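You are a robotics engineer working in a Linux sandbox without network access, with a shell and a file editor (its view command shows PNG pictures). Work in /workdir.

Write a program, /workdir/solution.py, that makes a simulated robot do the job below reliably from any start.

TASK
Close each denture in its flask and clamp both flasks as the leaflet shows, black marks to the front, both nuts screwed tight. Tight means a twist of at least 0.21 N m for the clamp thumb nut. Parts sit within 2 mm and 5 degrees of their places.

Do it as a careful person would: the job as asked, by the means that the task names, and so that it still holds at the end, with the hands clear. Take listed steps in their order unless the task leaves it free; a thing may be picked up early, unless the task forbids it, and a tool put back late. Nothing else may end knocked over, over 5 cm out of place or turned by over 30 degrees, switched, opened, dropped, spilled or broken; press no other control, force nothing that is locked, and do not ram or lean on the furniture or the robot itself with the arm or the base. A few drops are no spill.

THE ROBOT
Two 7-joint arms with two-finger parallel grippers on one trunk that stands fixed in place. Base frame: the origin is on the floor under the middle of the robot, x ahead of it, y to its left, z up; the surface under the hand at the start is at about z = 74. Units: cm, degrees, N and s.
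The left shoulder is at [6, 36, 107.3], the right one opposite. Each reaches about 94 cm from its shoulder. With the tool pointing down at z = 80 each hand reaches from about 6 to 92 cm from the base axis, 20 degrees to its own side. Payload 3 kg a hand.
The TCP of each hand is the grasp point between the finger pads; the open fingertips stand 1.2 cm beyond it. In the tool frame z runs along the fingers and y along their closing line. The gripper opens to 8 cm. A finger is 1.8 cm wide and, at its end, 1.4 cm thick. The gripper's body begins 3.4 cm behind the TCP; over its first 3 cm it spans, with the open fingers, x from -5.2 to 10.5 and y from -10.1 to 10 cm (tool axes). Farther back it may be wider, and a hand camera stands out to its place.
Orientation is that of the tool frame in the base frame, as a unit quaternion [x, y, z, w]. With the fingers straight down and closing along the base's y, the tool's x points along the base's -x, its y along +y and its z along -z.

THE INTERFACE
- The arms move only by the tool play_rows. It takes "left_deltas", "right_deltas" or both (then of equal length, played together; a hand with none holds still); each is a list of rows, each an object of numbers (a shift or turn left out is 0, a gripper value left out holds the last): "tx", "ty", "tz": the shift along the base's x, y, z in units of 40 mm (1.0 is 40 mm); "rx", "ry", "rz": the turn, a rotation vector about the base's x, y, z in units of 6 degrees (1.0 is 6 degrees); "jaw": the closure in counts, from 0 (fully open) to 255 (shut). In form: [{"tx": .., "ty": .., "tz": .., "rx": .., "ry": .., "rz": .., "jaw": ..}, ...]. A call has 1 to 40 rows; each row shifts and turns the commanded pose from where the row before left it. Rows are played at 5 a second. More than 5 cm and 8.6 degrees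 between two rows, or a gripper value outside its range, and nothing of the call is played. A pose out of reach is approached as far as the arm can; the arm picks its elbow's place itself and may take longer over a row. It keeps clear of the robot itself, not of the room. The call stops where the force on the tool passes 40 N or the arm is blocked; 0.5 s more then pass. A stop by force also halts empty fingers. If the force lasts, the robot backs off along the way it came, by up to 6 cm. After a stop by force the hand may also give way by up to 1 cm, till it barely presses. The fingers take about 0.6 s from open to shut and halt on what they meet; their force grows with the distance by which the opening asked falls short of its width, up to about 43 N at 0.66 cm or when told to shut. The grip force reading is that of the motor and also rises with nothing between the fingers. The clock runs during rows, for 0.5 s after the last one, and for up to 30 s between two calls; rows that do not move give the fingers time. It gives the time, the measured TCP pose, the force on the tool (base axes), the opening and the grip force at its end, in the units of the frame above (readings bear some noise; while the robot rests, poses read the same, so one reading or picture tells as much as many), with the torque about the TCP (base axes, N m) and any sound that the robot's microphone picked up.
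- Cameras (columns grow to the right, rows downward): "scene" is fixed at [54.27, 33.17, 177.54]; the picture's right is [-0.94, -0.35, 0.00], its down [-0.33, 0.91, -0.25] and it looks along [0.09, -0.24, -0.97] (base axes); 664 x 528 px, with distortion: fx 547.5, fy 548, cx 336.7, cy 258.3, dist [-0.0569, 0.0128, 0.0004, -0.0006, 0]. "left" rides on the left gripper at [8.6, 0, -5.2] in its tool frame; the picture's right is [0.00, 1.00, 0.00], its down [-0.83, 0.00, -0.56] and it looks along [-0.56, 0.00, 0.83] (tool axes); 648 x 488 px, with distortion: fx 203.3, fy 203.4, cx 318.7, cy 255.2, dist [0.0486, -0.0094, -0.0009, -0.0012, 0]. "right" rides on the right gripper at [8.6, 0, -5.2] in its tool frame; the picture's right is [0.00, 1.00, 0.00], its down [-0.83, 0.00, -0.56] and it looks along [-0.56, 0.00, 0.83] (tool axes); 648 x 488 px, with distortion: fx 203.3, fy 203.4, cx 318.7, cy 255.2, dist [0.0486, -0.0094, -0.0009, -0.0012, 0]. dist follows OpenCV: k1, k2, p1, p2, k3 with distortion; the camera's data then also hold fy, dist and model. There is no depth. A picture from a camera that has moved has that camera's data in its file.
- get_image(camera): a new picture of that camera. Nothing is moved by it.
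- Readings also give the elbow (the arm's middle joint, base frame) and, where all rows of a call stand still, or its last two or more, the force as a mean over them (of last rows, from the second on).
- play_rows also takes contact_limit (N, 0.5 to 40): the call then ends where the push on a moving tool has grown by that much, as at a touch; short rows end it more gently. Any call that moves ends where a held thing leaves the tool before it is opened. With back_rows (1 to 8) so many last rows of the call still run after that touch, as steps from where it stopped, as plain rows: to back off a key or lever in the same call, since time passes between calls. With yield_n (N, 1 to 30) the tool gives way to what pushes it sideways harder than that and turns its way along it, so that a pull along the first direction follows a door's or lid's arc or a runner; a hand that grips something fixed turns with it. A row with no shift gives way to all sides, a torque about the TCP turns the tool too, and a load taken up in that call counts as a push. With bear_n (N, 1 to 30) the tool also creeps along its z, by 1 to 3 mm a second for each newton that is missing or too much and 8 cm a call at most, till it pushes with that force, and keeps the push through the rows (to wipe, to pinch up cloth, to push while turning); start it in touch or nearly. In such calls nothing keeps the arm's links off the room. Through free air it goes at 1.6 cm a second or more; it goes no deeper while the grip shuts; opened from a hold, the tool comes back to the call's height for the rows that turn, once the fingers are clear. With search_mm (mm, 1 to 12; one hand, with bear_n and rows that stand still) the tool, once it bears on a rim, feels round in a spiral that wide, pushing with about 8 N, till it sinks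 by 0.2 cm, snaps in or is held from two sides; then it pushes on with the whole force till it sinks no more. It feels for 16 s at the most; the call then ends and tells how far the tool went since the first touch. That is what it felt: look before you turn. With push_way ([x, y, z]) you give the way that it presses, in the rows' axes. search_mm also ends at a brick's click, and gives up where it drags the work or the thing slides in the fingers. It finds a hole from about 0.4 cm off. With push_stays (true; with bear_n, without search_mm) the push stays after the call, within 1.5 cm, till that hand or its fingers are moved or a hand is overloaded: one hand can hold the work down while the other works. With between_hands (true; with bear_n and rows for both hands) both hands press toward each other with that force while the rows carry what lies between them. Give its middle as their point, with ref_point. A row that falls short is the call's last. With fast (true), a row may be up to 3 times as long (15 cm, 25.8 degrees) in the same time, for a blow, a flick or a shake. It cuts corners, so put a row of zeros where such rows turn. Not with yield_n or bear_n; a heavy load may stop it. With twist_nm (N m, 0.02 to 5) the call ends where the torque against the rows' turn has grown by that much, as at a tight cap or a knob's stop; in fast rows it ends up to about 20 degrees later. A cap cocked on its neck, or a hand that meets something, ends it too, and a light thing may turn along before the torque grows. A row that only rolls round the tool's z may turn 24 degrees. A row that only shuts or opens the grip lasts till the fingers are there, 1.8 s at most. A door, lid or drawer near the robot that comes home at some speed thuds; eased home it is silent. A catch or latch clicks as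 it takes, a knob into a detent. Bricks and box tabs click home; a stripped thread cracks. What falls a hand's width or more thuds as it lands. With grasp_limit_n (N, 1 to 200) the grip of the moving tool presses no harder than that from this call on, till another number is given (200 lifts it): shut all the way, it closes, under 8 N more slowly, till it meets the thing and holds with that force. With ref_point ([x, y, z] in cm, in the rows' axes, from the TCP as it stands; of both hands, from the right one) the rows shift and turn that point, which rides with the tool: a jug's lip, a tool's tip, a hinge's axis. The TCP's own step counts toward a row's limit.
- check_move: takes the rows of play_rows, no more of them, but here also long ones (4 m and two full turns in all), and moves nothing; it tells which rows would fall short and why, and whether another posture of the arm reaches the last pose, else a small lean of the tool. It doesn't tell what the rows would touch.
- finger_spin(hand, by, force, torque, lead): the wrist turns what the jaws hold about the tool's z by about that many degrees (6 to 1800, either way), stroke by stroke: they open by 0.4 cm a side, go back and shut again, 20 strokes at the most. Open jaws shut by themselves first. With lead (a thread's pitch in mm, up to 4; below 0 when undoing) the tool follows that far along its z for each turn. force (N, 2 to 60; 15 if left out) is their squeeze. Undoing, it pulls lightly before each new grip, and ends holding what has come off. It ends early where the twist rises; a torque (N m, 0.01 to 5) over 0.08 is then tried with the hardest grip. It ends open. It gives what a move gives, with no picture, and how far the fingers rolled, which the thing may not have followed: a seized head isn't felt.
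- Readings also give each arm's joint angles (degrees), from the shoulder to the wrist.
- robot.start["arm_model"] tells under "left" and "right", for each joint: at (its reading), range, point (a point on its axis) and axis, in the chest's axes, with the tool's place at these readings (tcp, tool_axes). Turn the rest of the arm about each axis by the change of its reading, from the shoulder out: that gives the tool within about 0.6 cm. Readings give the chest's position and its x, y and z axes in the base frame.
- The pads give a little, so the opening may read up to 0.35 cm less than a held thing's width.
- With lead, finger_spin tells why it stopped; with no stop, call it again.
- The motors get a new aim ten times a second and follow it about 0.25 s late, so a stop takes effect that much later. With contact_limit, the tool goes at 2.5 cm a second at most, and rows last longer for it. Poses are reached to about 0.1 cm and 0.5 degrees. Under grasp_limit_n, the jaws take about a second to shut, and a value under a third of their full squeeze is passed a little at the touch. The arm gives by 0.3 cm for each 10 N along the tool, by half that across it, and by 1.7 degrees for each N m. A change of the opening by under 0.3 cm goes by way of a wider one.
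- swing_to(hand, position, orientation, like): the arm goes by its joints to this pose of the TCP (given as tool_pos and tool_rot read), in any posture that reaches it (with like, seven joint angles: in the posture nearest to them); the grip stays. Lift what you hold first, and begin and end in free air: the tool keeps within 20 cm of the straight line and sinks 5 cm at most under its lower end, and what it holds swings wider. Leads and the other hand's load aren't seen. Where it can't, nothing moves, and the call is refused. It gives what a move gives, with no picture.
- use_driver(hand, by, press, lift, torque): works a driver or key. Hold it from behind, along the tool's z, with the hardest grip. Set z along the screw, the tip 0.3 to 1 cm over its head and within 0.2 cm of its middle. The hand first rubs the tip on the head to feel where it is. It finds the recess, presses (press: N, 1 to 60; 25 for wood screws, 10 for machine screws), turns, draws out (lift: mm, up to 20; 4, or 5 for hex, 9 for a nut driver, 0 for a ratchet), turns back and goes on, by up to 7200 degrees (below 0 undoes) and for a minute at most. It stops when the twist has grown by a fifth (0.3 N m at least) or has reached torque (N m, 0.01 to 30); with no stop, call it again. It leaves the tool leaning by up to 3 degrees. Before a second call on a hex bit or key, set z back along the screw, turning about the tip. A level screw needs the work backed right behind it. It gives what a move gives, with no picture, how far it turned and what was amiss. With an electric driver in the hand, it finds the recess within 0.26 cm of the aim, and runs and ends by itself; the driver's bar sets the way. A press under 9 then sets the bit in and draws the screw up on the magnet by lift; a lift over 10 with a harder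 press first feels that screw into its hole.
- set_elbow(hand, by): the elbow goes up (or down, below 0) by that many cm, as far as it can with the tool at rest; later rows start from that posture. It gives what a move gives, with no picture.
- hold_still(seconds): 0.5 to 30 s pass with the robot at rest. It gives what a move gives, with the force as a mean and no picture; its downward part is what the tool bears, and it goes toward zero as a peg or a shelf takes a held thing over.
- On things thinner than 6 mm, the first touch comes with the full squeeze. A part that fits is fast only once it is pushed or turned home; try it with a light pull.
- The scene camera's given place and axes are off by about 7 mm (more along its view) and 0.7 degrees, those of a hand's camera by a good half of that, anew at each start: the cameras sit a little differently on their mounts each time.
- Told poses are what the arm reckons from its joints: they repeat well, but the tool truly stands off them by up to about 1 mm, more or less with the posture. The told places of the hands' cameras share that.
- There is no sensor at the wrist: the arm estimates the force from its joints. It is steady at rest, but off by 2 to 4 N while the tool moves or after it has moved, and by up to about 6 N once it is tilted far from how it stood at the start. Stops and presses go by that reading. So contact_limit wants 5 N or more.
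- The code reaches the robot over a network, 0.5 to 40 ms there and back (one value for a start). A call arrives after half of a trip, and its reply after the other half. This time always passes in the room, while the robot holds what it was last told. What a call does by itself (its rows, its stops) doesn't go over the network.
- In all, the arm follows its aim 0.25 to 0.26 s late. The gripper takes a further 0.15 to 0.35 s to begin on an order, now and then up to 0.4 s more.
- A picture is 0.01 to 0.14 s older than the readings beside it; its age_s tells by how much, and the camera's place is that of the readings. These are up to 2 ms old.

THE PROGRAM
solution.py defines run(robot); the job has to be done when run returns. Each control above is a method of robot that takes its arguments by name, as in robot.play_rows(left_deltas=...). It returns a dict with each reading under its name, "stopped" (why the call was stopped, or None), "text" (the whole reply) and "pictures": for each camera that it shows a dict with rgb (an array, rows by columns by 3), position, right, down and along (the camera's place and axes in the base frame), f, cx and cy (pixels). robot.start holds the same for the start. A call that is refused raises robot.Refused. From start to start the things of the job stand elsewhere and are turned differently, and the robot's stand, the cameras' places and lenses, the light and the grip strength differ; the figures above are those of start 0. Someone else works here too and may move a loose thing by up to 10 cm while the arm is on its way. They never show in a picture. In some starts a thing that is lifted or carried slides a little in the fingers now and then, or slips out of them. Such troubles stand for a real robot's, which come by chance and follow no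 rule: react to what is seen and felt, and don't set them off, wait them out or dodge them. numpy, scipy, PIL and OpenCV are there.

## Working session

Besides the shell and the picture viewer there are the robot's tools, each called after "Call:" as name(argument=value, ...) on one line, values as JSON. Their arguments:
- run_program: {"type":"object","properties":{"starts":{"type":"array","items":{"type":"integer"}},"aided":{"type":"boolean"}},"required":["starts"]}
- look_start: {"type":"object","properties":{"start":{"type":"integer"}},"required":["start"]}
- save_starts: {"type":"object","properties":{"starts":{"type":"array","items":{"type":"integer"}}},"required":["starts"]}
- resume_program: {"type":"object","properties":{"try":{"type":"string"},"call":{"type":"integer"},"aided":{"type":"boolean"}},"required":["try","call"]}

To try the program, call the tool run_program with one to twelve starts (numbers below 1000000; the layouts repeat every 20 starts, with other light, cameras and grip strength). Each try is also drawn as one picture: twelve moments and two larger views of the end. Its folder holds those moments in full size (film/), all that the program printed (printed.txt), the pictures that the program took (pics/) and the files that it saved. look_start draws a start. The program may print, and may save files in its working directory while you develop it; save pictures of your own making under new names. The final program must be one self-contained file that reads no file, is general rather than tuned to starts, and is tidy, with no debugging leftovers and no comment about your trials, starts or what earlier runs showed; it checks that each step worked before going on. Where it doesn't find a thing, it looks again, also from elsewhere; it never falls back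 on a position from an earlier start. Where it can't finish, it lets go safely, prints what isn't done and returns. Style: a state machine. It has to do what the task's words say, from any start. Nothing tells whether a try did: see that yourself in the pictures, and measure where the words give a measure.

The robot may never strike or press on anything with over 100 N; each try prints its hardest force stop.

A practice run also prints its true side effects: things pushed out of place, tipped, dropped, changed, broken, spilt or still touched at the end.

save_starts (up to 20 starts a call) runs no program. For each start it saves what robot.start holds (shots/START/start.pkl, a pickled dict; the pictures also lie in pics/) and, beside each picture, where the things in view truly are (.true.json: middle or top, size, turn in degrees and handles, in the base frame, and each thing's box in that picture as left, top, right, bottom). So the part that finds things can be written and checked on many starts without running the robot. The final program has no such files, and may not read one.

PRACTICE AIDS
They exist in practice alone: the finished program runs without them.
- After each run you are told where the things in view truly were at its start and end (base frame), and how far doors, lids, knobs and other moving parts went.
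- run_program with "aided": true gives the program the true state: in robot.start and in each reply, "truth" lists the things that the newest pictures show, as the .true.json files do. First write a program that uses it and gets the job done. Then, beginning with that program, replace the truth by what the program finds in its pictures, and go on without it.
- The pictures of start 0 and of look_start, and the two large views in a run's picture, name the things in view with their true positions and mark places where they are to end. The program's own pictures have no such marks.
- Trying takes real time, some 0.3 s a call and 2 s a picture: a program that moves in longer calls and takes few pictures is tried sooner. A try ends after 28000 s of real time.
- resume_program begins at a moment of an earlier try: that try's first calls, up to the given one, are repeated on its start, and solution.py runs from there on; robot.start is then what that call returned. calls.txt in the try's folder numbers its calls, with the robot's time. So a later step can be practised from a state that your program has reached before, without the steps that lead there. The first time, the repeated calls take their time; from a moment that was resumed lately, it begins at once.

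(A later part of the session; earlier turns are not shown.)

```bash
cd /workdir && wc -l src/*.py && cat src/f_job.py
```

```text
  303 src/a_shapes.py
  247 src/b_vision.py
  325 src/c_scene.py
  452 src/d_plan.py
  137 src/e_arm.py
  372 src/f_job.py
   84 src/z_debug.py
 1920 total


# ----------------------------------------------------------------------------------- state machine

# Where a hand looks from in a survey: x, y out to its own side from the base, yaw and pitch.
STATIONS = ((62, 8, 0, 0), (62, 28, 0, 0), (79, 24, 0, 0), (64, 4, 0, -25), (64, 20, -90, 0), (72, 2, -90, 0), (75, 7, -180, 0))
MEETING = (54, 0, 100)    # where the hands pass a part between them
MOST_SETBACKS = 20
MOST_MOVES = 10     # of any one part


class Job:
    """The state machine: each state is a method that does one step, checks it and returns the next state."""

    def __init__(self, robot):
        self.robot = robot
        self.arms = [Arm(robot, hand) for hand in SIDE]
        self.scene = Scene()
        self.planner = Planner(self.scene, self.arms)
        self.plan = None
        self.waiting = []       # parts that a parked one must leave room for
        self.seat = None        # of the part being placed, in the base's frame
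        self.tight = []         # nuts that were found tight since any last turned
        self.unsure = False     # whether things may have moved unseen
        self.tries = Counter()

    def run(self):
        state = self.survey
        while state:
            try:
                state = state()
            except (Setback, self.robot.Refused) as setback:
                print(f"Setback: {setback}")
                state = None if state == self.finish else self.recover if self.may("setback", MOST_SETBACKS) else self.finish
        if self.scene.todo():
            print("Not done: not in the clamp are", ", ".join(part.name for part in self.scene.todo()))
        print("Both flasks are closed and clamped." if len(self.tight) >= 3 else "Not done: the nuts aren't both tight.")

    # Helpers of the states

    def may(self, step, most):
        self.tries[step] += 1
        return self.tries[step] <= most

    def other(self, arm):
        return self.arms[arm is self.arms[0]]

    def withdraw(self, arm):
        if not close_to(arm.tool, arm.rest, 1, 5):
            arm.move(*self.planner.way(arm, arm.rest))
        if arm.wound_up:
            arm.unwind()

    def make_ready(self, arm):
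        self.withdraw(self.other(arm))
        if arm.wound_up:
            self.withdraw(arm)

    def travel(self, arm, goal):
        self.make_ready(arm)
        arm.move(*self.planner.way(arm, goal))
        if not close_to(arm.tool, goal, 0.2, 1):
            arm.move(goal)

    def look_from(self, arm, tool):
        self.travel(arm, tool)
        return arm.look()

    def measure_hold(self, arm, view):
        arm.hold = self.scene.measure_hold(arm.held, arm.tool, arm.hold, view)

    def measure_base(self, views, height):
        if not self.scene.measure_base(views, height):
            raise Setback("the clamp base isn't where it was")

    def let_go(self, arm):
        """Open a hand that had a load; if it is the one that bears it, first lower that till it rests on something."""
        part, arm.held = arm.held, None
        if arm is self.plan.arm:
            part.pose = None
            if arm.opening > 0.5:
                arm.lower(TABLE_Z, 0.3, 2 * TOUCH_N)
        arm.release()

    # States

    def survey(self):
        """Look over the board with both hands and find all that is loose; look from elsewhere if something is missing."""
        scene, views, again = self.scene, [], self.tries["search"]
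        aside = bool(again) * (3 * direction(120 * again) + 2 * UP)
        for arm, (x, y, yaw, pitch) in itertools.product(self.arms, STATIONS):
            middle = 0 if scene.base.pose is None else scene.base.pose[1, 3]
            station = pose(aside + (x, middle + arm.side * y, CLEAR_Z)) @ attitude(arm.side * yaw, pitch)
            self.travel(arm, arm.reachable(station))
            arm.open(8)
            views.append(arm.look())
            if scene.base.pose is None:
                scene.spot_base(views)
        missing = scene.find_parts(views) if scene.find_clamp(views) else [scene.base]
        if missing:
            print("Not found:", ", ".join(thing.name for thing in missing))
            needed = scene.base in missing or scene.todo()[0] in missing
            if self.may("search", 3 if needed else 1):
                return self.survey
            if needed:
                return self.finish
        self.tries["search"], self.unsure = 0, False
        return self.choose

    def choose(self):
        """Plan for the leaflet's next part; while the base is still light, first fetch those that it shuts in."""
        scene, planner, todo, loose = self.scene, self.planner, self.scene.todo(), self.scene.loose()
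        if self.unsure or todo[:1] != loose[:1]:
            return self.survey
        if not todo:
            return self.tighten
        if scene.seated(todo[0]):
            todo[0].placed = True
            return self.choose
        stranded = planner.stranded(loose if todo == scene.parts else loose[:1])
        self.waiting = stranded or loose[:1]
        planner.lane = [scene.base.pose, scene.home] if scene.aside.any() else []
        if stranded:
            plan = planner.first_fetch(stranded[0])
        elif scene.aside.any():
            plan = planner.first_slide(planner.slides([-scene.aside @ scene.base.pose[:3, 0]]))
        else:
            plan = planner.first_move(loose[0], set(loose), direct=False)
        if not plan:
            planner.refused.clear()
            raise Setback(f"there is no way to get at the {self.waiting[0].name}")
        self.plan = plan
        self.make_ready(plan.arm)
        if not plan.arm.can_move(*planner.way(plan.arm, plan.tool), plan.tool):
            planner.refused.append(plan)
            return self.choose if self.may("plan", 200) else self.finish
        return self.slide_base if plan.part is scene.base else self.approach

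    def slide_base(self):
        """Push the base along the board with a fingertip: out of the way, or back to its place."""
        scene, arm = self.scene, self.plan.arm
        if not self.may(scene.base, MOST_MOVES):
            return self.finish
        home, stroke = scene.home, (self.plan.end - self.plan.tool)[:3, 3]
        self.travel(arm, shifted(self.plan.tool, 4.5 * UP))
        arm.open(self.plan.opening)
        self.stroke()
        scene.move_base(shifted(scene.base.pose, (arm.tool - self.plan.tool)[:3, 3]))
        arm.move(shifted(arm.tool, 3 * UP), shifted(arm.tool, 10 * UP - 2 * unit(stroke)))
        there = scene.measure_base([arm.look()])
        scene.aside = (scene.base.pose - home)[:3, 3] * (abs(within(scene.base.pose, home[:3, 3])[0]) > 1.5)
        if not there:
            raise Setback("the clamp base isn't where it was pushed to")
        return self.choose

    def approach(self):
        """Look at the part from close by; plan anew if it isn't where it was."""
        plan, part, arm = self.plan, self.plan.part, self.plan.arm
        if not self.may(part, MOST_MOVES):
            return self.finish
        if plan.direct and part.shape.mark_z and part.front < 2 and self.may((part, "front"), 2):
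            return self.find_front
        self.travel(arm, shifted(plan.tool, 4.5 * UP))
        arm.open(plan.opening)
        before, view = part.pose, arm.look()
        if not self.scene.refine(part, [view]):
            raise Setback(f"the {part.name} isn't where it was")
        if not part.shape.symmetry:
            part.pose = part.pose @ level(0, 0, 0, -offset(before, part.pose)[5])
        if not close_to(before, part.pose, 0.5, 5):
            return self.choose
        plan.tool = part.pose @ inverse(before) @ plan.tool
        return self.grasp if plan.end is None else self.pull

    def find_front(self):
        """Look at a long side of a flask part, to see whether it bears the black mark."""
        part, obstacles = self.plan.part, self.planner.obstacles(self.plan.part)
        turns = np.roll((90, -90, 50, -50, 130, -130), 1 - self.tries[part, "front"])
        for height, turn, arm in itertools.product((6, 10, 14), turns, (self.plan.arm, self.other(self.plan.arm))):
            tool = pose(part.middle + height * UP) @ attitude(heading(part.pose[:3, 0]) + turn)
            if arm.reaches(tool, 0.2) and not arm.hits(tool, 8.0, obstacles, 1.0):
                self.scene.orient(part, [self.look_from(arm, tool)])
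                break
        return self.choose

    def reach_down(self):
        plan, arm = self.plan, self.plan.arm
        self.planner.refused.append(plan)
        arm.trim(shifted(plan.tool, 2.4 * UP))
        if arm.lower(plan.tool[2, 3], 0.3):
            arm.lower(plan.tool[2, 3], 0.3, 2 * TOUCH_N)    # a light touch may be noise
        if not close_to(arm.tool, plan.tool, 0.3, 2):
            raise Setback(f"the fingers didn't get down to the {plan.part.name}")
        if plan.direct:
            self.planner.refused.pop()

    def stroke(self):
        """Move a fingertip along the planned line, and ease it off what it has moved."""
        arm, shift = self.plan.arm, (self.plan.end - self.plan.tool)[:3, 3]
        self.reach_down()
        arm.feel(shift, 0.3, STROKE_N)
        arm.play([row(-0.8 * unit(shift))])

    def find_again(self, arm, part):
        if not self.scene.find(part, Overhead([arm.look()], part.middle[:2] - 16, part.middle[:2] + 16)):
            raise Setback(f"the {part.name} isn't to be seen where it was left")

    def pull(self):
        """Hook a fingertip behind the part and draw it nearer."""
        self.stroke()
        self.plan.arm.rise(6)
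        self.find_again(self.plan.arm, self.plan.part)
        return self.choose

    def grasp(self):
        """Grip the part, lift it a little and see how it sits in the fingers."""
        part, arm = self.plan.part, self.plan.arm
        self.reach_down()
        arm.grip(part)
        arm.rise(2)
        self.measure_hold(arm, arm.look())
        return self.hand_over if part.toppled else self.place if self.plan.direct else self.park

    def hand_over(self):
        """Right a toppled part: hold it out to the other hand, which takes it from its proper top."""
        part, shape, giver, taker = self.plan.part, self.plan.part.shape, self.plan.arm, self.other(self.plan.arm)
        giving, taking = (attitude(-90 * arm.side, tilt(shape.righting) / 2) for arm in (giver, taker))
        giver.hold = aligned(giver.hold, DOWN)
        self.measure_hold(giver, self.look_from(giver, pose(MEETING) @ giving @ DOWN @ inverse(giver.hold)))
        free_end = -np.sign(inverse(giver.hold)[0, 3])
        taking = shifted(taking, carry(part.pose, np.multiply(shape.handle, (free_end, 1, 1))))
        taker.open(2 * shape.half[1] + 2)
        taker.move(taking @ pose((0, 0, -14)))
        taker.trim(taking @ pose((0, 0, -3)))
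        if taker.feel(3 * taking[:3, 2], 0.3, 2 * TOUCH_N):
            raise Setback("the hands met")
        taker.grip(part)
        self.plan.arm, taker.hold, part.shape = taker, taker.hold @ shape.righting, shape.upright
        giver.release()
        giver.move(giver.tool @ pose((0, 0, -10)))
        self.measure_hold(taker, self.look_from(taker, pose(MEETING) @ attitude(-90 * taker.side)))
        return self.park

    def park(self):
        """Set the held part down where it is in nobody's way and can be grasped for its seat."""
        part, arm = self.plan.part, self.plan.arm
        where = self.planner.parking(arm, [other for other in self.waiting if other is not part])
        if where is None:
            self.let_go(arm)
            return self.survey
        tool = where @ inverse(arm.hold)
        self.planner.bad_spots.append(where[:3, 3])
        self.travel(arm, shifted(tool, 1.5 * UP))
        self.planner.bad_spots.clear()
        arm.lower(tool[2, 3] - 1)
        arm.release()
        part.pose = where
        arm.rise(4)
        views = [arm.look()]
        if self.scene.refine(part, views) and tilt(part.pose) < 5:
            self.scene.orient(part, views)
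        else:
            self.find_again(arm, part)
        return self.choose

    def place(self):
        """Line the part up with the clamp by a picture of both, and lower it till it touches."""
        part, arm, base = self.plan.part, self.plan.arm, self.scene.base
        placing = self.planner.placing(arm, part, arm.hold, self.planner.obstacles(part))
        if not placing:
            return self.park
        _, seat, goal = placing
        view = self.look_from(arm, self.planner.entry(part, seat, goal @ inverse(arm.hold))[0])
        self.seat, goal = inverse(base.pose) @ seat, inverse(base.pose) @ goal
        self.measure_hold(arm, view)
        if part.shape is DENTURE and not close_to(arm.hold, arm.meant, 0.35, 6):
            return self.park    # one picture doesn't tell well enough which way a denture has slid
        self.measure_base([view], part.pose[2, 3] - BOARD_Z)
        tool = (base.pose if part.shape in ON_POSTS else self.scene.measure_stack(view)) @ goal @ inverse(arm.hold)
        front, over = self.planner.entry(part, seat, tool)
        if not close_to(front, arm.tool, 0.4, 3) and self.may((part, "line up"), 5):
            return self.place
        arm.move(front)
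        if arm.feel(over[:3, 3] - front[:3, 3], 0.5):
            raise Setback("the hand met something on its way into the clamp")
        arm.trim(over)
        arm.lower(tool[2, 3] - 0.6)
        for _ in range(2):
            before = arm.tool[2, 3]
            if before > tool[2, 3] + 0.4 * part.shape.sinks:
                arm.search()
            if not tool[2, 3] + part.shape.sinks < arm.tool[2, 3] < before - 0.2:
                break
            arm.lower(tool[2, 3] - 0.6)
        if arm.tool[2, 3] < tool[2, 3] + 0.6 * part.shape.sinks:
            return self.start_nut if part.shape is NUT else self.release
        arm.rise(over[2, 3] - arm.tool[2, 3])
        arm.move(front)
        self.tries[part, "seat"] += 1
        if self.tries[part, "seat"] % 3:
            return self.place
        part.front = 0.0
        return self.park

    def release(self):
        """Let go of the seated part."""
        self.plan.arm.release()
        return self.check

    def start_nut(self):
        """Give the nut its first turn on the post."""
        self.plan.arm.spin(360)
        self.seat = shifted(self.seat, -THREAD_PITCH * UP)
        return self.check

    def check(self):
        """Draw the hand out of the clamp and see that the part sits in its place."""
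        scene, part, arm = self.scene, self.plan.part, self.plan.arm
        part.pose, part.placed = scene.base.pose @ self.seat, True
        arm.rise(part.shape.height + 1.2)
        views = [arm.look()]
        if part.shape.symmetry:
            arm.move(shifted(arm.tool, -6 * scene.base.pose[:3, 1]))
            views.append(arm.look())
        scene.measure_base(views, self.seat[2, 3])
        if not scene.sits(part, views):
            raise Setback(f"the {part.name} doesn't seem to sit in its place")
        return self.choose

    def tighten(self):
        """Screw the nuts down in turn, so that the bar stays level, till both are on their springs and turn no more."""
        scene, nut = self.scene, self.scene.parts[-1 - self.tries["spin"] % 2]
        if not self.may("spin", 30):
            return self.finish
        arm = min(self.arms, key=lambda arm: arm.stretch(pose(nut.middle) @ DOWN))
        grip = pose(1.5 * UP) @ attitude(heading(nut.middle - arm.shoulder) - 45 * arm.side + 60)
        self.travel(arm, shifted(grip, nut.pose[:3, 3] + 3 * UP))
        arm.open(4.6)
        view = arm.look()
        self.measure_base([view], POST_TOP)
        scene.measure_nut(nut, view)
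        arm.trim(shifted(grip, nut.pose[:3, 3] + 2 * UP))
        arm.lower(nut.pose[2, 3] + 1.5, 0.3)
        before = arm.tool[2, 3]
        tight = arm.spin(600)
        nut.pose = shifted(nut.pose, (arm.tool[2, 3] - before) * UP)
        if tight and nut.pose[2, 3] > BOARD_Z + scene.seat_height(nut) + 0.35:
            arm.spin(-180)    # it has jammed on the thread
            tight = False
        self.tight = self.tight + [nut] if tight else []
        arm.rise(3)
        return self.finish if len(self.tight) >= 3 else self.tighten

    def recover(self):
        """Set down whatever is still held, then look at everything anew."""
        self.unsure = True
        for arm in self.arms:
            arm.call(PAUSE)
            if arm.held and not (arm is self.plan.arm and arm.holds()):
                self.let_go(arm)
        return self.park if any(arm.held for arm in self.arms) else self.survey

    def finish(self):
        """Let go of everything and take the hands away."""
        for arm in sorted(self.arms, key=lambda arm: bool(self.plan) and arm is self.plan.arm):
            if arm.held:
                self.let_go(arm)
            self.withdraw(arm)


def run(robot):
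    Job(robot).run()
```

```bash
cd /workdir && cat src/e_arm.py
```

```text
# -------------------------------------------------------------------------------------------- arms

TOUCH_N, STROKE_N = 6, 32


class Setback(Exception):
    """A step didn't turn out as planned."""


def row(shift=(0, 0, 0), turn=(0, 0, 0)):
    return dict(zip(("tx", "ty", "tz", "rx", "ry", "rz"), [*np.divide(shift, 4).tolist(), *np.divide(turn, 6).tolist()]))


PAUSE = [row()] * 3


class Arm(ArmModel):
    """One arm with its gripper and camera, driven in terms of tool poses."""

    def __init__(self, robot, hand):
        super().__init__(hand, robot.start)
        self.robot, self.hand, self.reading = robot, hand, robot.start
        self.camera = Camera()
        self.rest = pose((48, 40 * self.side, 104)) @ DOWN
        self.held = None    # the thing in the fingers
        self.hold = None    # its pose in the tool frame
        self.meant = None   # that pose as the grasp should have left it

    @property
    def tool(self):
        turn = Rotation.from_quat(self.reading[f"{self.hand}_tool_rot"])
        return pose(self.reading[f"{self.hand}_tool_pos"], turn.as_matrix())

    @property
    def opening(self):
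        return self.reading[f"{self.hand}_width"]

    @property
    def wound_up(self):
        """Whether the shoulder's joints have drifted far round, which cuts the arm's reach."""
        return np.abs(self.reading[f"{self.hand}_joint angles"])[[0, 2]].max() > 70

    def unwind(self):
        self.reading = self.robot.swing_to(hand=self.hand, position=self.reading[f"{self.hand}_tool_pos"],
                                           orientation=self.reading[f"{self.hand}_tool_rot"],
                                           like=self.robot.start[f"{self.hand}_joint angles"])

    def rows(self, goals):
        return [row(*step_between(a, b)) for leg in itertools.pairwise([self.tool, *goals])
                for a, b in itertools.pairwise(self.route(*leg))]

    def call(self, rows, **options):
        self.reading = self.robot.play_rows(**{f"{self.hand}_deltas": rows}, **options)
        return self.reading["stopped"]

    def play(self, rows, **options):
        """Play rows and see that the load stays in the fingers; gives whether they ended at a touch."""
        for first in range(0, len(rows), 40):
            stopped = self.call(rows[first:first + 40], **options)
            if self.held and not self.holds():
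                raise Setback(f"the {self.held.name} isn't in the fingers as it should be")
            if stopped and "as was asked" not in stopped:
                raise Setback(f"the {self.hand} arm {stopped}")
            if stopped:
                return True
        return False

    def can_move(self, *goals):
        """Whether the robot itself reckons that it gets to the last of some poses by way of the others."""
        rows = [row(*step_between(a, b)) for leg in itertools.pairwise([self.tool, *goals])
                for a, b in itertools.pairwise(self.route(*leg, step=20, turn=30))]
        text = self.robot.check_move(**{f"{self.hand}_deltas": rows})["text"]
        return not text.partition(" (")[0].endswith(f" {len(rows)}")

    def move(self, *goals):
        self.play(self.rows(goals))
        if not close_to(self.tool, goals[-1], 1, 5):
            raise Setback(f"the {self.hand} arm didn't get there")

    def trim(self, goal):
        """Go to a pose and steer out what is left of the error."""
        self.move(goal)
        for _ in range(6):
            error = step_between(self.tool, goal)
            wide = np.abs(error) > [(0.04, 0.04, 0.2), (0.4, 0.4, 0.25)]
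            if not wide.any():
                break
            self.play([row(*(0.6 * error * wide))])
        if not close_to(self.tool, goal, 0.3, 2):
            raise Setback(f"the {self.hand} arm doesn't reach")

    def feel(self, shift, step=0.15, limit=TOUCH_N):
        """Shift the tool gently; gives whether it touched something on the way."""
        count = int(np.linalg.norm(shift) / step) + 1
        return self.play([row(shift / count)] * count, contact_limit=limit)

    def lower(self, z, step=0.15, limit=TOUCH_N):
        return self.feel((z - self.tool[2, 3]) * UP, step, limit)

    def search(self):
        """Bear down lightly and feel round till the held part sinks."""
        self.call(PAUSE, bear_n=8, search_mm=5, push_way=[0, 0, -1])

    def rise(self, height):
        count = int(height / 1.5) + 1
        self.play([row(UP * height / count)] * count)

    def open(self, opening):
        self.held = None
        if abs(opening - self.opening) > 0.3:
            self.play([{"jaw": float(255 * (1 - min(opening, 8) / 8))}])

    def grip(self, thing):
        """Shut the fingers on a thing at its known pose."""
        self.held, self.hold = thing, inverse(self.tool) @ thing.pose
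        self.meant = squared(self.hold, thing.shape)
        self.play([{"jaw": 255}], grasp_limit_n=thing.shape.squeeze)

    def holds(self):
        """Whether the fingers' opening fits the thing that should be in them."""
        return bool(self.held) and abs(self.opening - 2 * self.held.shape.half[1]) < 0.5

    def release(self):
        self.open(self.opening + 1.2)

    def look(self):
        self.play(PAUSE)
        picture = self.robot.get_image(camera=self.hand)["pictures"][self.hand]
        return View(picture, self.camera, self.tool, self.opening)

    def spin(self, angle):
        """Screw on the nut between the fingers; gives whether it got tight."""
        self.held = None
        self.reading = self.robot.finger_spin(hand=self.hand, by=angle, force=15, torque=NUT_TORQUE, lead=10 * THREAD_PITCH * np.sign(angle).item())
        return "rose to the torque" in self.reading["text"]
```

```bash
cd /workdir && cat src/a_shapes.py
```

```text
"""Close two dentures in their flasks and clamp the flasks, as the leaflet shows.

Lengths are in cm, angles in degrees and poses are 4 x 4 matrices in the base frame.  A part's own
frame lies in the middle of its foot, with x along it, z up and its front (the black mark) toward -y.
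"""
import itertools
from collections import Counter
from dataclasses import dataclass, field

import cv2
import numpy as np
from scipy.spatial.transform import Rotation

UP = np.array([0.0, 0.0, 1.0])
SIDE = {"left": 1, "right": -1}
TABLE_Z = 74.0
BOARD_Z = TABLE_Z + 0.8
POST_X, POST_R, POST_TOP = 6.2, 0.39, 16.5
PIN_X, PIN_R, PIN_HEIGHT = 3.8, 0.33, 0.6
THREAD_PITCH, THREAD_START = 0.125, 0.47
NUT_TORQUE = 0.3    # N m, safely over the 0.21 that counts as tight


# ---------------------------------------------------------------------------------------- geometry

def pose(position=(0, 0, 0), turn=(0, 0, 0)):
    """A pose from a position and a rotation vector or matrix."""
    result = np.eye(4)
    result[:3, :3] = turn if np.ndim(turn) == 2 else Rotation.from_rotvec(turn, degrees=True).as_matrix()
    result[:3, 3] = position
    return result


def inverse(frame):
    return pose(-frame[:3, 3] @ frame[:3, :3], frame[:3, :3].T)


def carry(frame, points):
    """Points of a frame, given in its parent."""
    return np.asarray(points) @ frame[:3, :3].T + frame[:3, 3]


def within(frame, points):
    """Points of the parent, given in a frame."""
    return (np.asarray(points) - frame[:3, 3]) @ frame[:3, :3]


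def shifted(frame, shift):
    return pose(frame[:3, 3] + shift, frame[:3, :3])


def raised(frame, z):
    return shifted(frame, (z - frame[2, 3]) * UP)


def offset(origin, frame):
    """Shift and rotation vector that lead from one pose to another, in the first one's axes."""
    turn = Rotation.from_matrix(origin[:3, :3].T @ frame[:3, :3]).as_rotvec(degrees=True)
    return np.r_[within(origin, frame[:3, 3]), turn]


def step_between(start, goal):
    """The same as two rows, in the base's axes."""
    return offset(start, goal).reshape(2, 3) @ start[:3, :3].T


def close_to(one, other, distance, angle):
    return np.all(np.linalg.norm(step_between(one, other), axis=1) < (distance, angle))


def unit(vectors):
    return vectors / np.maximum(np.linalg.norm(vectors, axis=-1, keepdims=True), 1e-9)


def across(vectors, axes):
    """The directions of vectors, once their parts along some axes are taken out."""
    return unit(vectors - np.sum(vectors * axes, axis=-1, keepdims=True) * axes)


def heading(vector):
    return np.degrees(np.arctan2(vector[1], vector[0]))


def direction(angle):
    return np.array([np.cos(np.radians(angle)), np.sin(np.radians(angle)), 0.0])


def wrapped(angle, middle=0.0):
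    return (angle - middle + 180) % 360 + middle - 180


def tilt(frame):
    return np.degrees(np.arccos(np.clip(frame[2, 2], -1, 1)))


def level(x, y, z, yaw):
    return pose((x, y, z), (0, 0, yaw))


def aligned(frame, other):
    """A pose, given a half turn about its z if that brings its x nearer to another's."""
    return frame @ level(0, 0, 0, 180 * (frame[:3, 0] @ other[:3, 0] < 0))


def corners(low, high):
    return np.array(list(itertools.product(*zip(low, high))), float)


# ------------------------------------------------------------------------------------------ shapes

def chain(vertices, z, step=0.45):
    """Edge points along a line of vertices, as rows of position and tangent."""
    rows = []
    for a, b in zip(np.array(vertices[:-1], float), np.array(vertices[1:], float)):
        count = max(1, round(np.linalg.norm(b - a) / step))
        rows += [[*(a + (b - a) * (i + 0.5) / count), z, *unit(b - a), 0] for i in range(count)]
    return np.array(rows)


def rounded(half_x, half_y, radius, z, x=0.0, step=0.45):
    """Edge points of a rectangle with round corners, anticlockwise."""
    count = max(5, round(radius * 5))
    centres = np.array([(1, 1), (-1, 1), (-1, -1), (1, -1), (1, 1)]) * [half_x - radius, half_y - radius] + [x, 0]
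    rows = []
    for quarter, (here, onward) in enumerate(zip(centres, centres[1:])):
        for angle in 90 * (quarter + (np.arange(count) + 0.5) / count):
            rows.append([*(here + radius * direction(angle)[:2]), z, *direction(angle + 90)])
        if np.any(here != onward):
            out = radius * direction(90 * quarter + 90)[:2]
            rows += list(chain([here + out, onward + out], z, step))
    return np.array(rows)


def circle(radius, z, x=0.0):
    return rounded(radius, radius, radius, z, x)


def inset(loop, depth, z):
    """A loop moved inward and set at another height."""
    points = (loop[:, :3] - depth * np.cross(loop[:, 3:], UP)) * [1, 1, 0] + z * UP
    return np.hstack([points, loop[:, 3:]])


def facing(loop, eye):
    """How squarely the wall under each point of a loop faces the eye (below 0: away)."""
    return np.sum(np.cross(loop[:, 3:], UP) * unit(eye - loop[:, :3]), axis=1)


def flanks(loop, eye, low, high):
    """The two upright lines along which a round wall turns out of sight."""
    face = facing(loop, eye)
    rows = []
    for i in np.flatnonzero(face * np.roll(face, 1) < 0):
        x, y = loop[i, :2] + (loop[i - 1, :2] - loop[i, :2]) * face[i] / (face[i] - face[i - 1])
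        rows += [[x, y, z, 0, 0, 1] for z in np.arange(low + 0.4, high - 0.3, 0.4)]
    return np.reshape(rows, (-1, 6))


@dataclass(eq=False, repr=False)
class Shape:
    """An upright prism with lines on its top, and how it is handled."""
    outline: np.ndarray
    height: float
    lines: dict = field(default_factory=dict)
    symmetry: int = 180       # turn after which it looks alike; 0 if round
    mark_z: float = 0.0       # height of the black mark, if it has one
    tip_z: float = 0.5        # height of the fingertips over its foot in a grasp
    squeeze: float = 200.0    # N
    bevel: float = 0.07
    grip_x: float = 0.4       # the grasp's shift toward the camera: lets a post pass midway between it and the hand
    sinks: float = PIN_HEIGHT   # how much higher it stands if it has missed its seat
    widest_z: float = None    # height at which its outline shows, if not at the top
    channels = np.eye(3)

    def __post_init__(self):
        self.upright = self
        self.half = np.abs(self.outline[:, :2]).max(axis=0)
        self.rim = inset(self.outline, 0, self.height - self.bevel)
        self.boxes = [(np.r_[-self.half, 0], np.r_[self.half, self.height])]
        loops = [inset(self.outline, 0, z) for z in (0.1, self.height)]
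        loops += [inset(self.outline, depth, self.height)[::3] for depth in np.arange(1.2, self.half[1], 1.2)]
        self.balls = np.vstack(loops)[:, :4] * [1, 1, 1, 0]
        if self.mark_z:
            pins = [(x, 0, self.height + PIN_HEIGHT - PIN_R, PIN_R) for x in (-PIN_X, PIN_X)]
            self.balls = np.vstack([self.balls, pins])

    def edges(self, eye):
        """The edges that show from a point of its own frame, by name."""
        near, far = (self.rim, self.outline) if eye[2] > 0 else (self.outline, self.rim)
        face = facing(far, eye)
        wall = face * self.height / np.linalg.norm(eye)
        distinct = wall > 0.01
        end_shows = not -1 < eye[2] < self.height + 1
        found = {"rim": near[distinct | (wall < 0.002) & end_shows], "foot": far[distinct]}
        if not self.symmetry:
            found["rim"] = near[wall < 0.002 if end_shows else distinct]
            found["flanks"] = flanks(self.outline, eye, 0, self.height)
        if end_shows:
            found.update({name: line if eye[2] > 0 else inset(line, 0, 0) for name, line in self.lines.items()})
        return found


class BaseShape(Shape):
    """The clamp's plate with its two posts."""

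    def __post_init__(self):
        super().__post_init__()
        self.posts = [circle(POST_R, self.height, x) for x in (-POST_X, POST_X)]
        self.boxes += [(np.array([x - POST_R, -POST_R, 0]), np.array([x + POST_R, POST_R, POST_TOP]))
                       for x in (-POST_X, POST_X)]
        heights = np.arange(POST_TOP - 0.3, self.height, -0.5)
        self.balls = np.vstack([self.balls, [(x, 0, z, POST_R) for x in (-POST_X, POST_X) for z in heights]])

    def edges(self, eye):
        posts = np.vstack([flanks(post, eye, self.height, POST_TOP) for post in self.posts])
        tips = inset(np.vstack(self.posts), 0, POST_TOP - 0.15)
        return {**super().edges(eye), "posts": posts[::2], "tips": tips}


class DentureShape(Shape):
    """A denture, known by the borders of its red gum."""
    channels = np.array([[2.0], [-2.0], [0.0]])

    def edges(self, eye):
        face = facing(self.outline, eye)
        toothed = self.outline[:, 1] < 0.8
        gum = [inset(self.outline, 0.33, 0.98)[toothed & (face > 0.2)],
               inset(self.outline, 0.83, 1.05)[toothed & (face < -0.3) & (self.outline[:, 1] > -1.3)]]
        return {"rim": self.outline[face > 0], "gum": np.vstack(gum), **self.lines}


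class ToppledShape(Shape):
    """A shape that lies on its side or upside down."""

    def __init__(self, upright, righting, handle, *args, **options):
        super().__init__(*args, squeeze=upright.squeeze, **options)
        self.upright = upright
        self.righting = righting    # the upright shape's frame in this one
        self.handle = handle        # where a second hand can grasp it from its proper top

    def edges(self, eye):
        if self.lines:
            return super().edges(eye)
        return {name: np.c_[carry(self.righting, line[:, :3]), line[:, 3:] @ self.righting[:3, :3].T]
                for name, line in self.upright.edges(within(self.righting, eye)).items()}


def upside_down(shape, **lines):
    holes = np.vstack([circle(PIN_R, shape.height, x) for x in (-PIN_X, PIN_X)])[::3]
    return ToppledShape(shape, pose(shape.height * UP, (0, 180, 0)), (2.4, 0, shape.height - shape.tip_z - 1.2),
                        shape.outline, shape.height, {"holes": holes, **lines}, tip_z=0.6)


def mirrored(half):
    return [(-x, y) for x, y in half[:0:-1]] + half


FLASK = rounded(4.5, 2.9, 1.33, 0)
CAVITY = mirrored([(0, -2.1), (1.73, -1.08), (2.755, 1.674), (1.6, 2.11), (0, 2.11)])
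ARCH = mirrored([(0, -1.97), (0.56, -1.89), (1.13, -1.61), (1.64, -0.99), (2.06, 0.02), (2.6, 1.62)])
ARROW = [(0, -4.56), (0.87, -3.29), (-0.87, -3.29), (0, -4.56)]

BOARD = Shape(rounded(34.5, 15, 1.2, 0, step=1.5), 0.8)
PEG = Shape(circle(0.4, 0), 1.2, symmetry=0)
PEG_PLACES = ((-15, 11, BOARD.height), (-21, 11, BOARD.height))
BASE = BaseShape(rounded(7.95, 4.75, 1.2, 0), 1.6, {"arrow": chain(ARROW, 1.6)})
BOTTOM = Shape(FLASK, 2.0, {"inner": rounded(3.27, 2.53, 0.89, 2.0), "cavity": chain(CAVITY, 2.0)}, mark_z=1.2)
RING = Shape(FLASK, 2.2, {"inner": rounded(3.12, 2.46, 0.74, 2.15)}, mark_z=1.0, tip_z=0.6)
COVER = Shape(FLASK, 1.0, mark_z=0.45, tip_z=0.15)
DENTURE = DentureShape(chain(ARCH, 0.02, 0.25), 1.6, {"back": chain([(1.3, 2.0), (-1.3, 2.0)], 0.32, 0.25)},
                       symmetry=360, squeeze=20, grip_x=0.1, sinks=0.4, widest_z=0.3)
BAR = Shape(rounded(7.6, 2.4, 1.26, 0), 1.0,
            {"holes": np.vstack([circle(r, 0.97, side * x) for x, r in ((POST_X, 0.43), (PIN_X, 0.38))
                                 for side in (-1, 1)])}, tip_z=0.15)
SPRING = Shape(circle(0.84, 0.1), 2.2, {"bore": circle(0.52, 2.1)}, symmetry=0, tip_z=0.7, squeeze=20, bevel=0.13)
NUT = Shape(circle(1.58, 0.1), 1.6, {"insert": circle(0.65, 1.6)}, symmetry=0, tip_z=0.2, squeeze=20, bevel=0.15,
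            sinks=THREAD_START)
ON_POSTS = (BAR, SPRING, NUT)
TOPPLED = {BOTTOM: upside_down(BOTTOM), RING: upside_down(RING, **RING.lines), COVER: upside_down(COVER),
           SPRING: ToppledShape(SPRING, pose((-1.1, 0, 0.86), (0, 90, 0)), (1.3, 0, 0.86),
                                rounded(1.1, 0.84, 0.1, 0, step=0.15), 1.72, tip_z=0.15, grip_x=1.15, widest_z=0.86)}


@dataclass(eq=False)
class Thing:
    name: str
    shape: Shape
    colour: str = ""
    pose: np.ndarray = None
    placed: bool = False
    front: float = 0.0        # evidence that the mark is on its -y side

    @property
    def kind(self):
        return self.shape.upright

    @property
    def toppled(self):
        return self.shape is not self.kind

    @property
    def middle(self):
        return carry(self.pose, UP * self.shape.height / 2)
```

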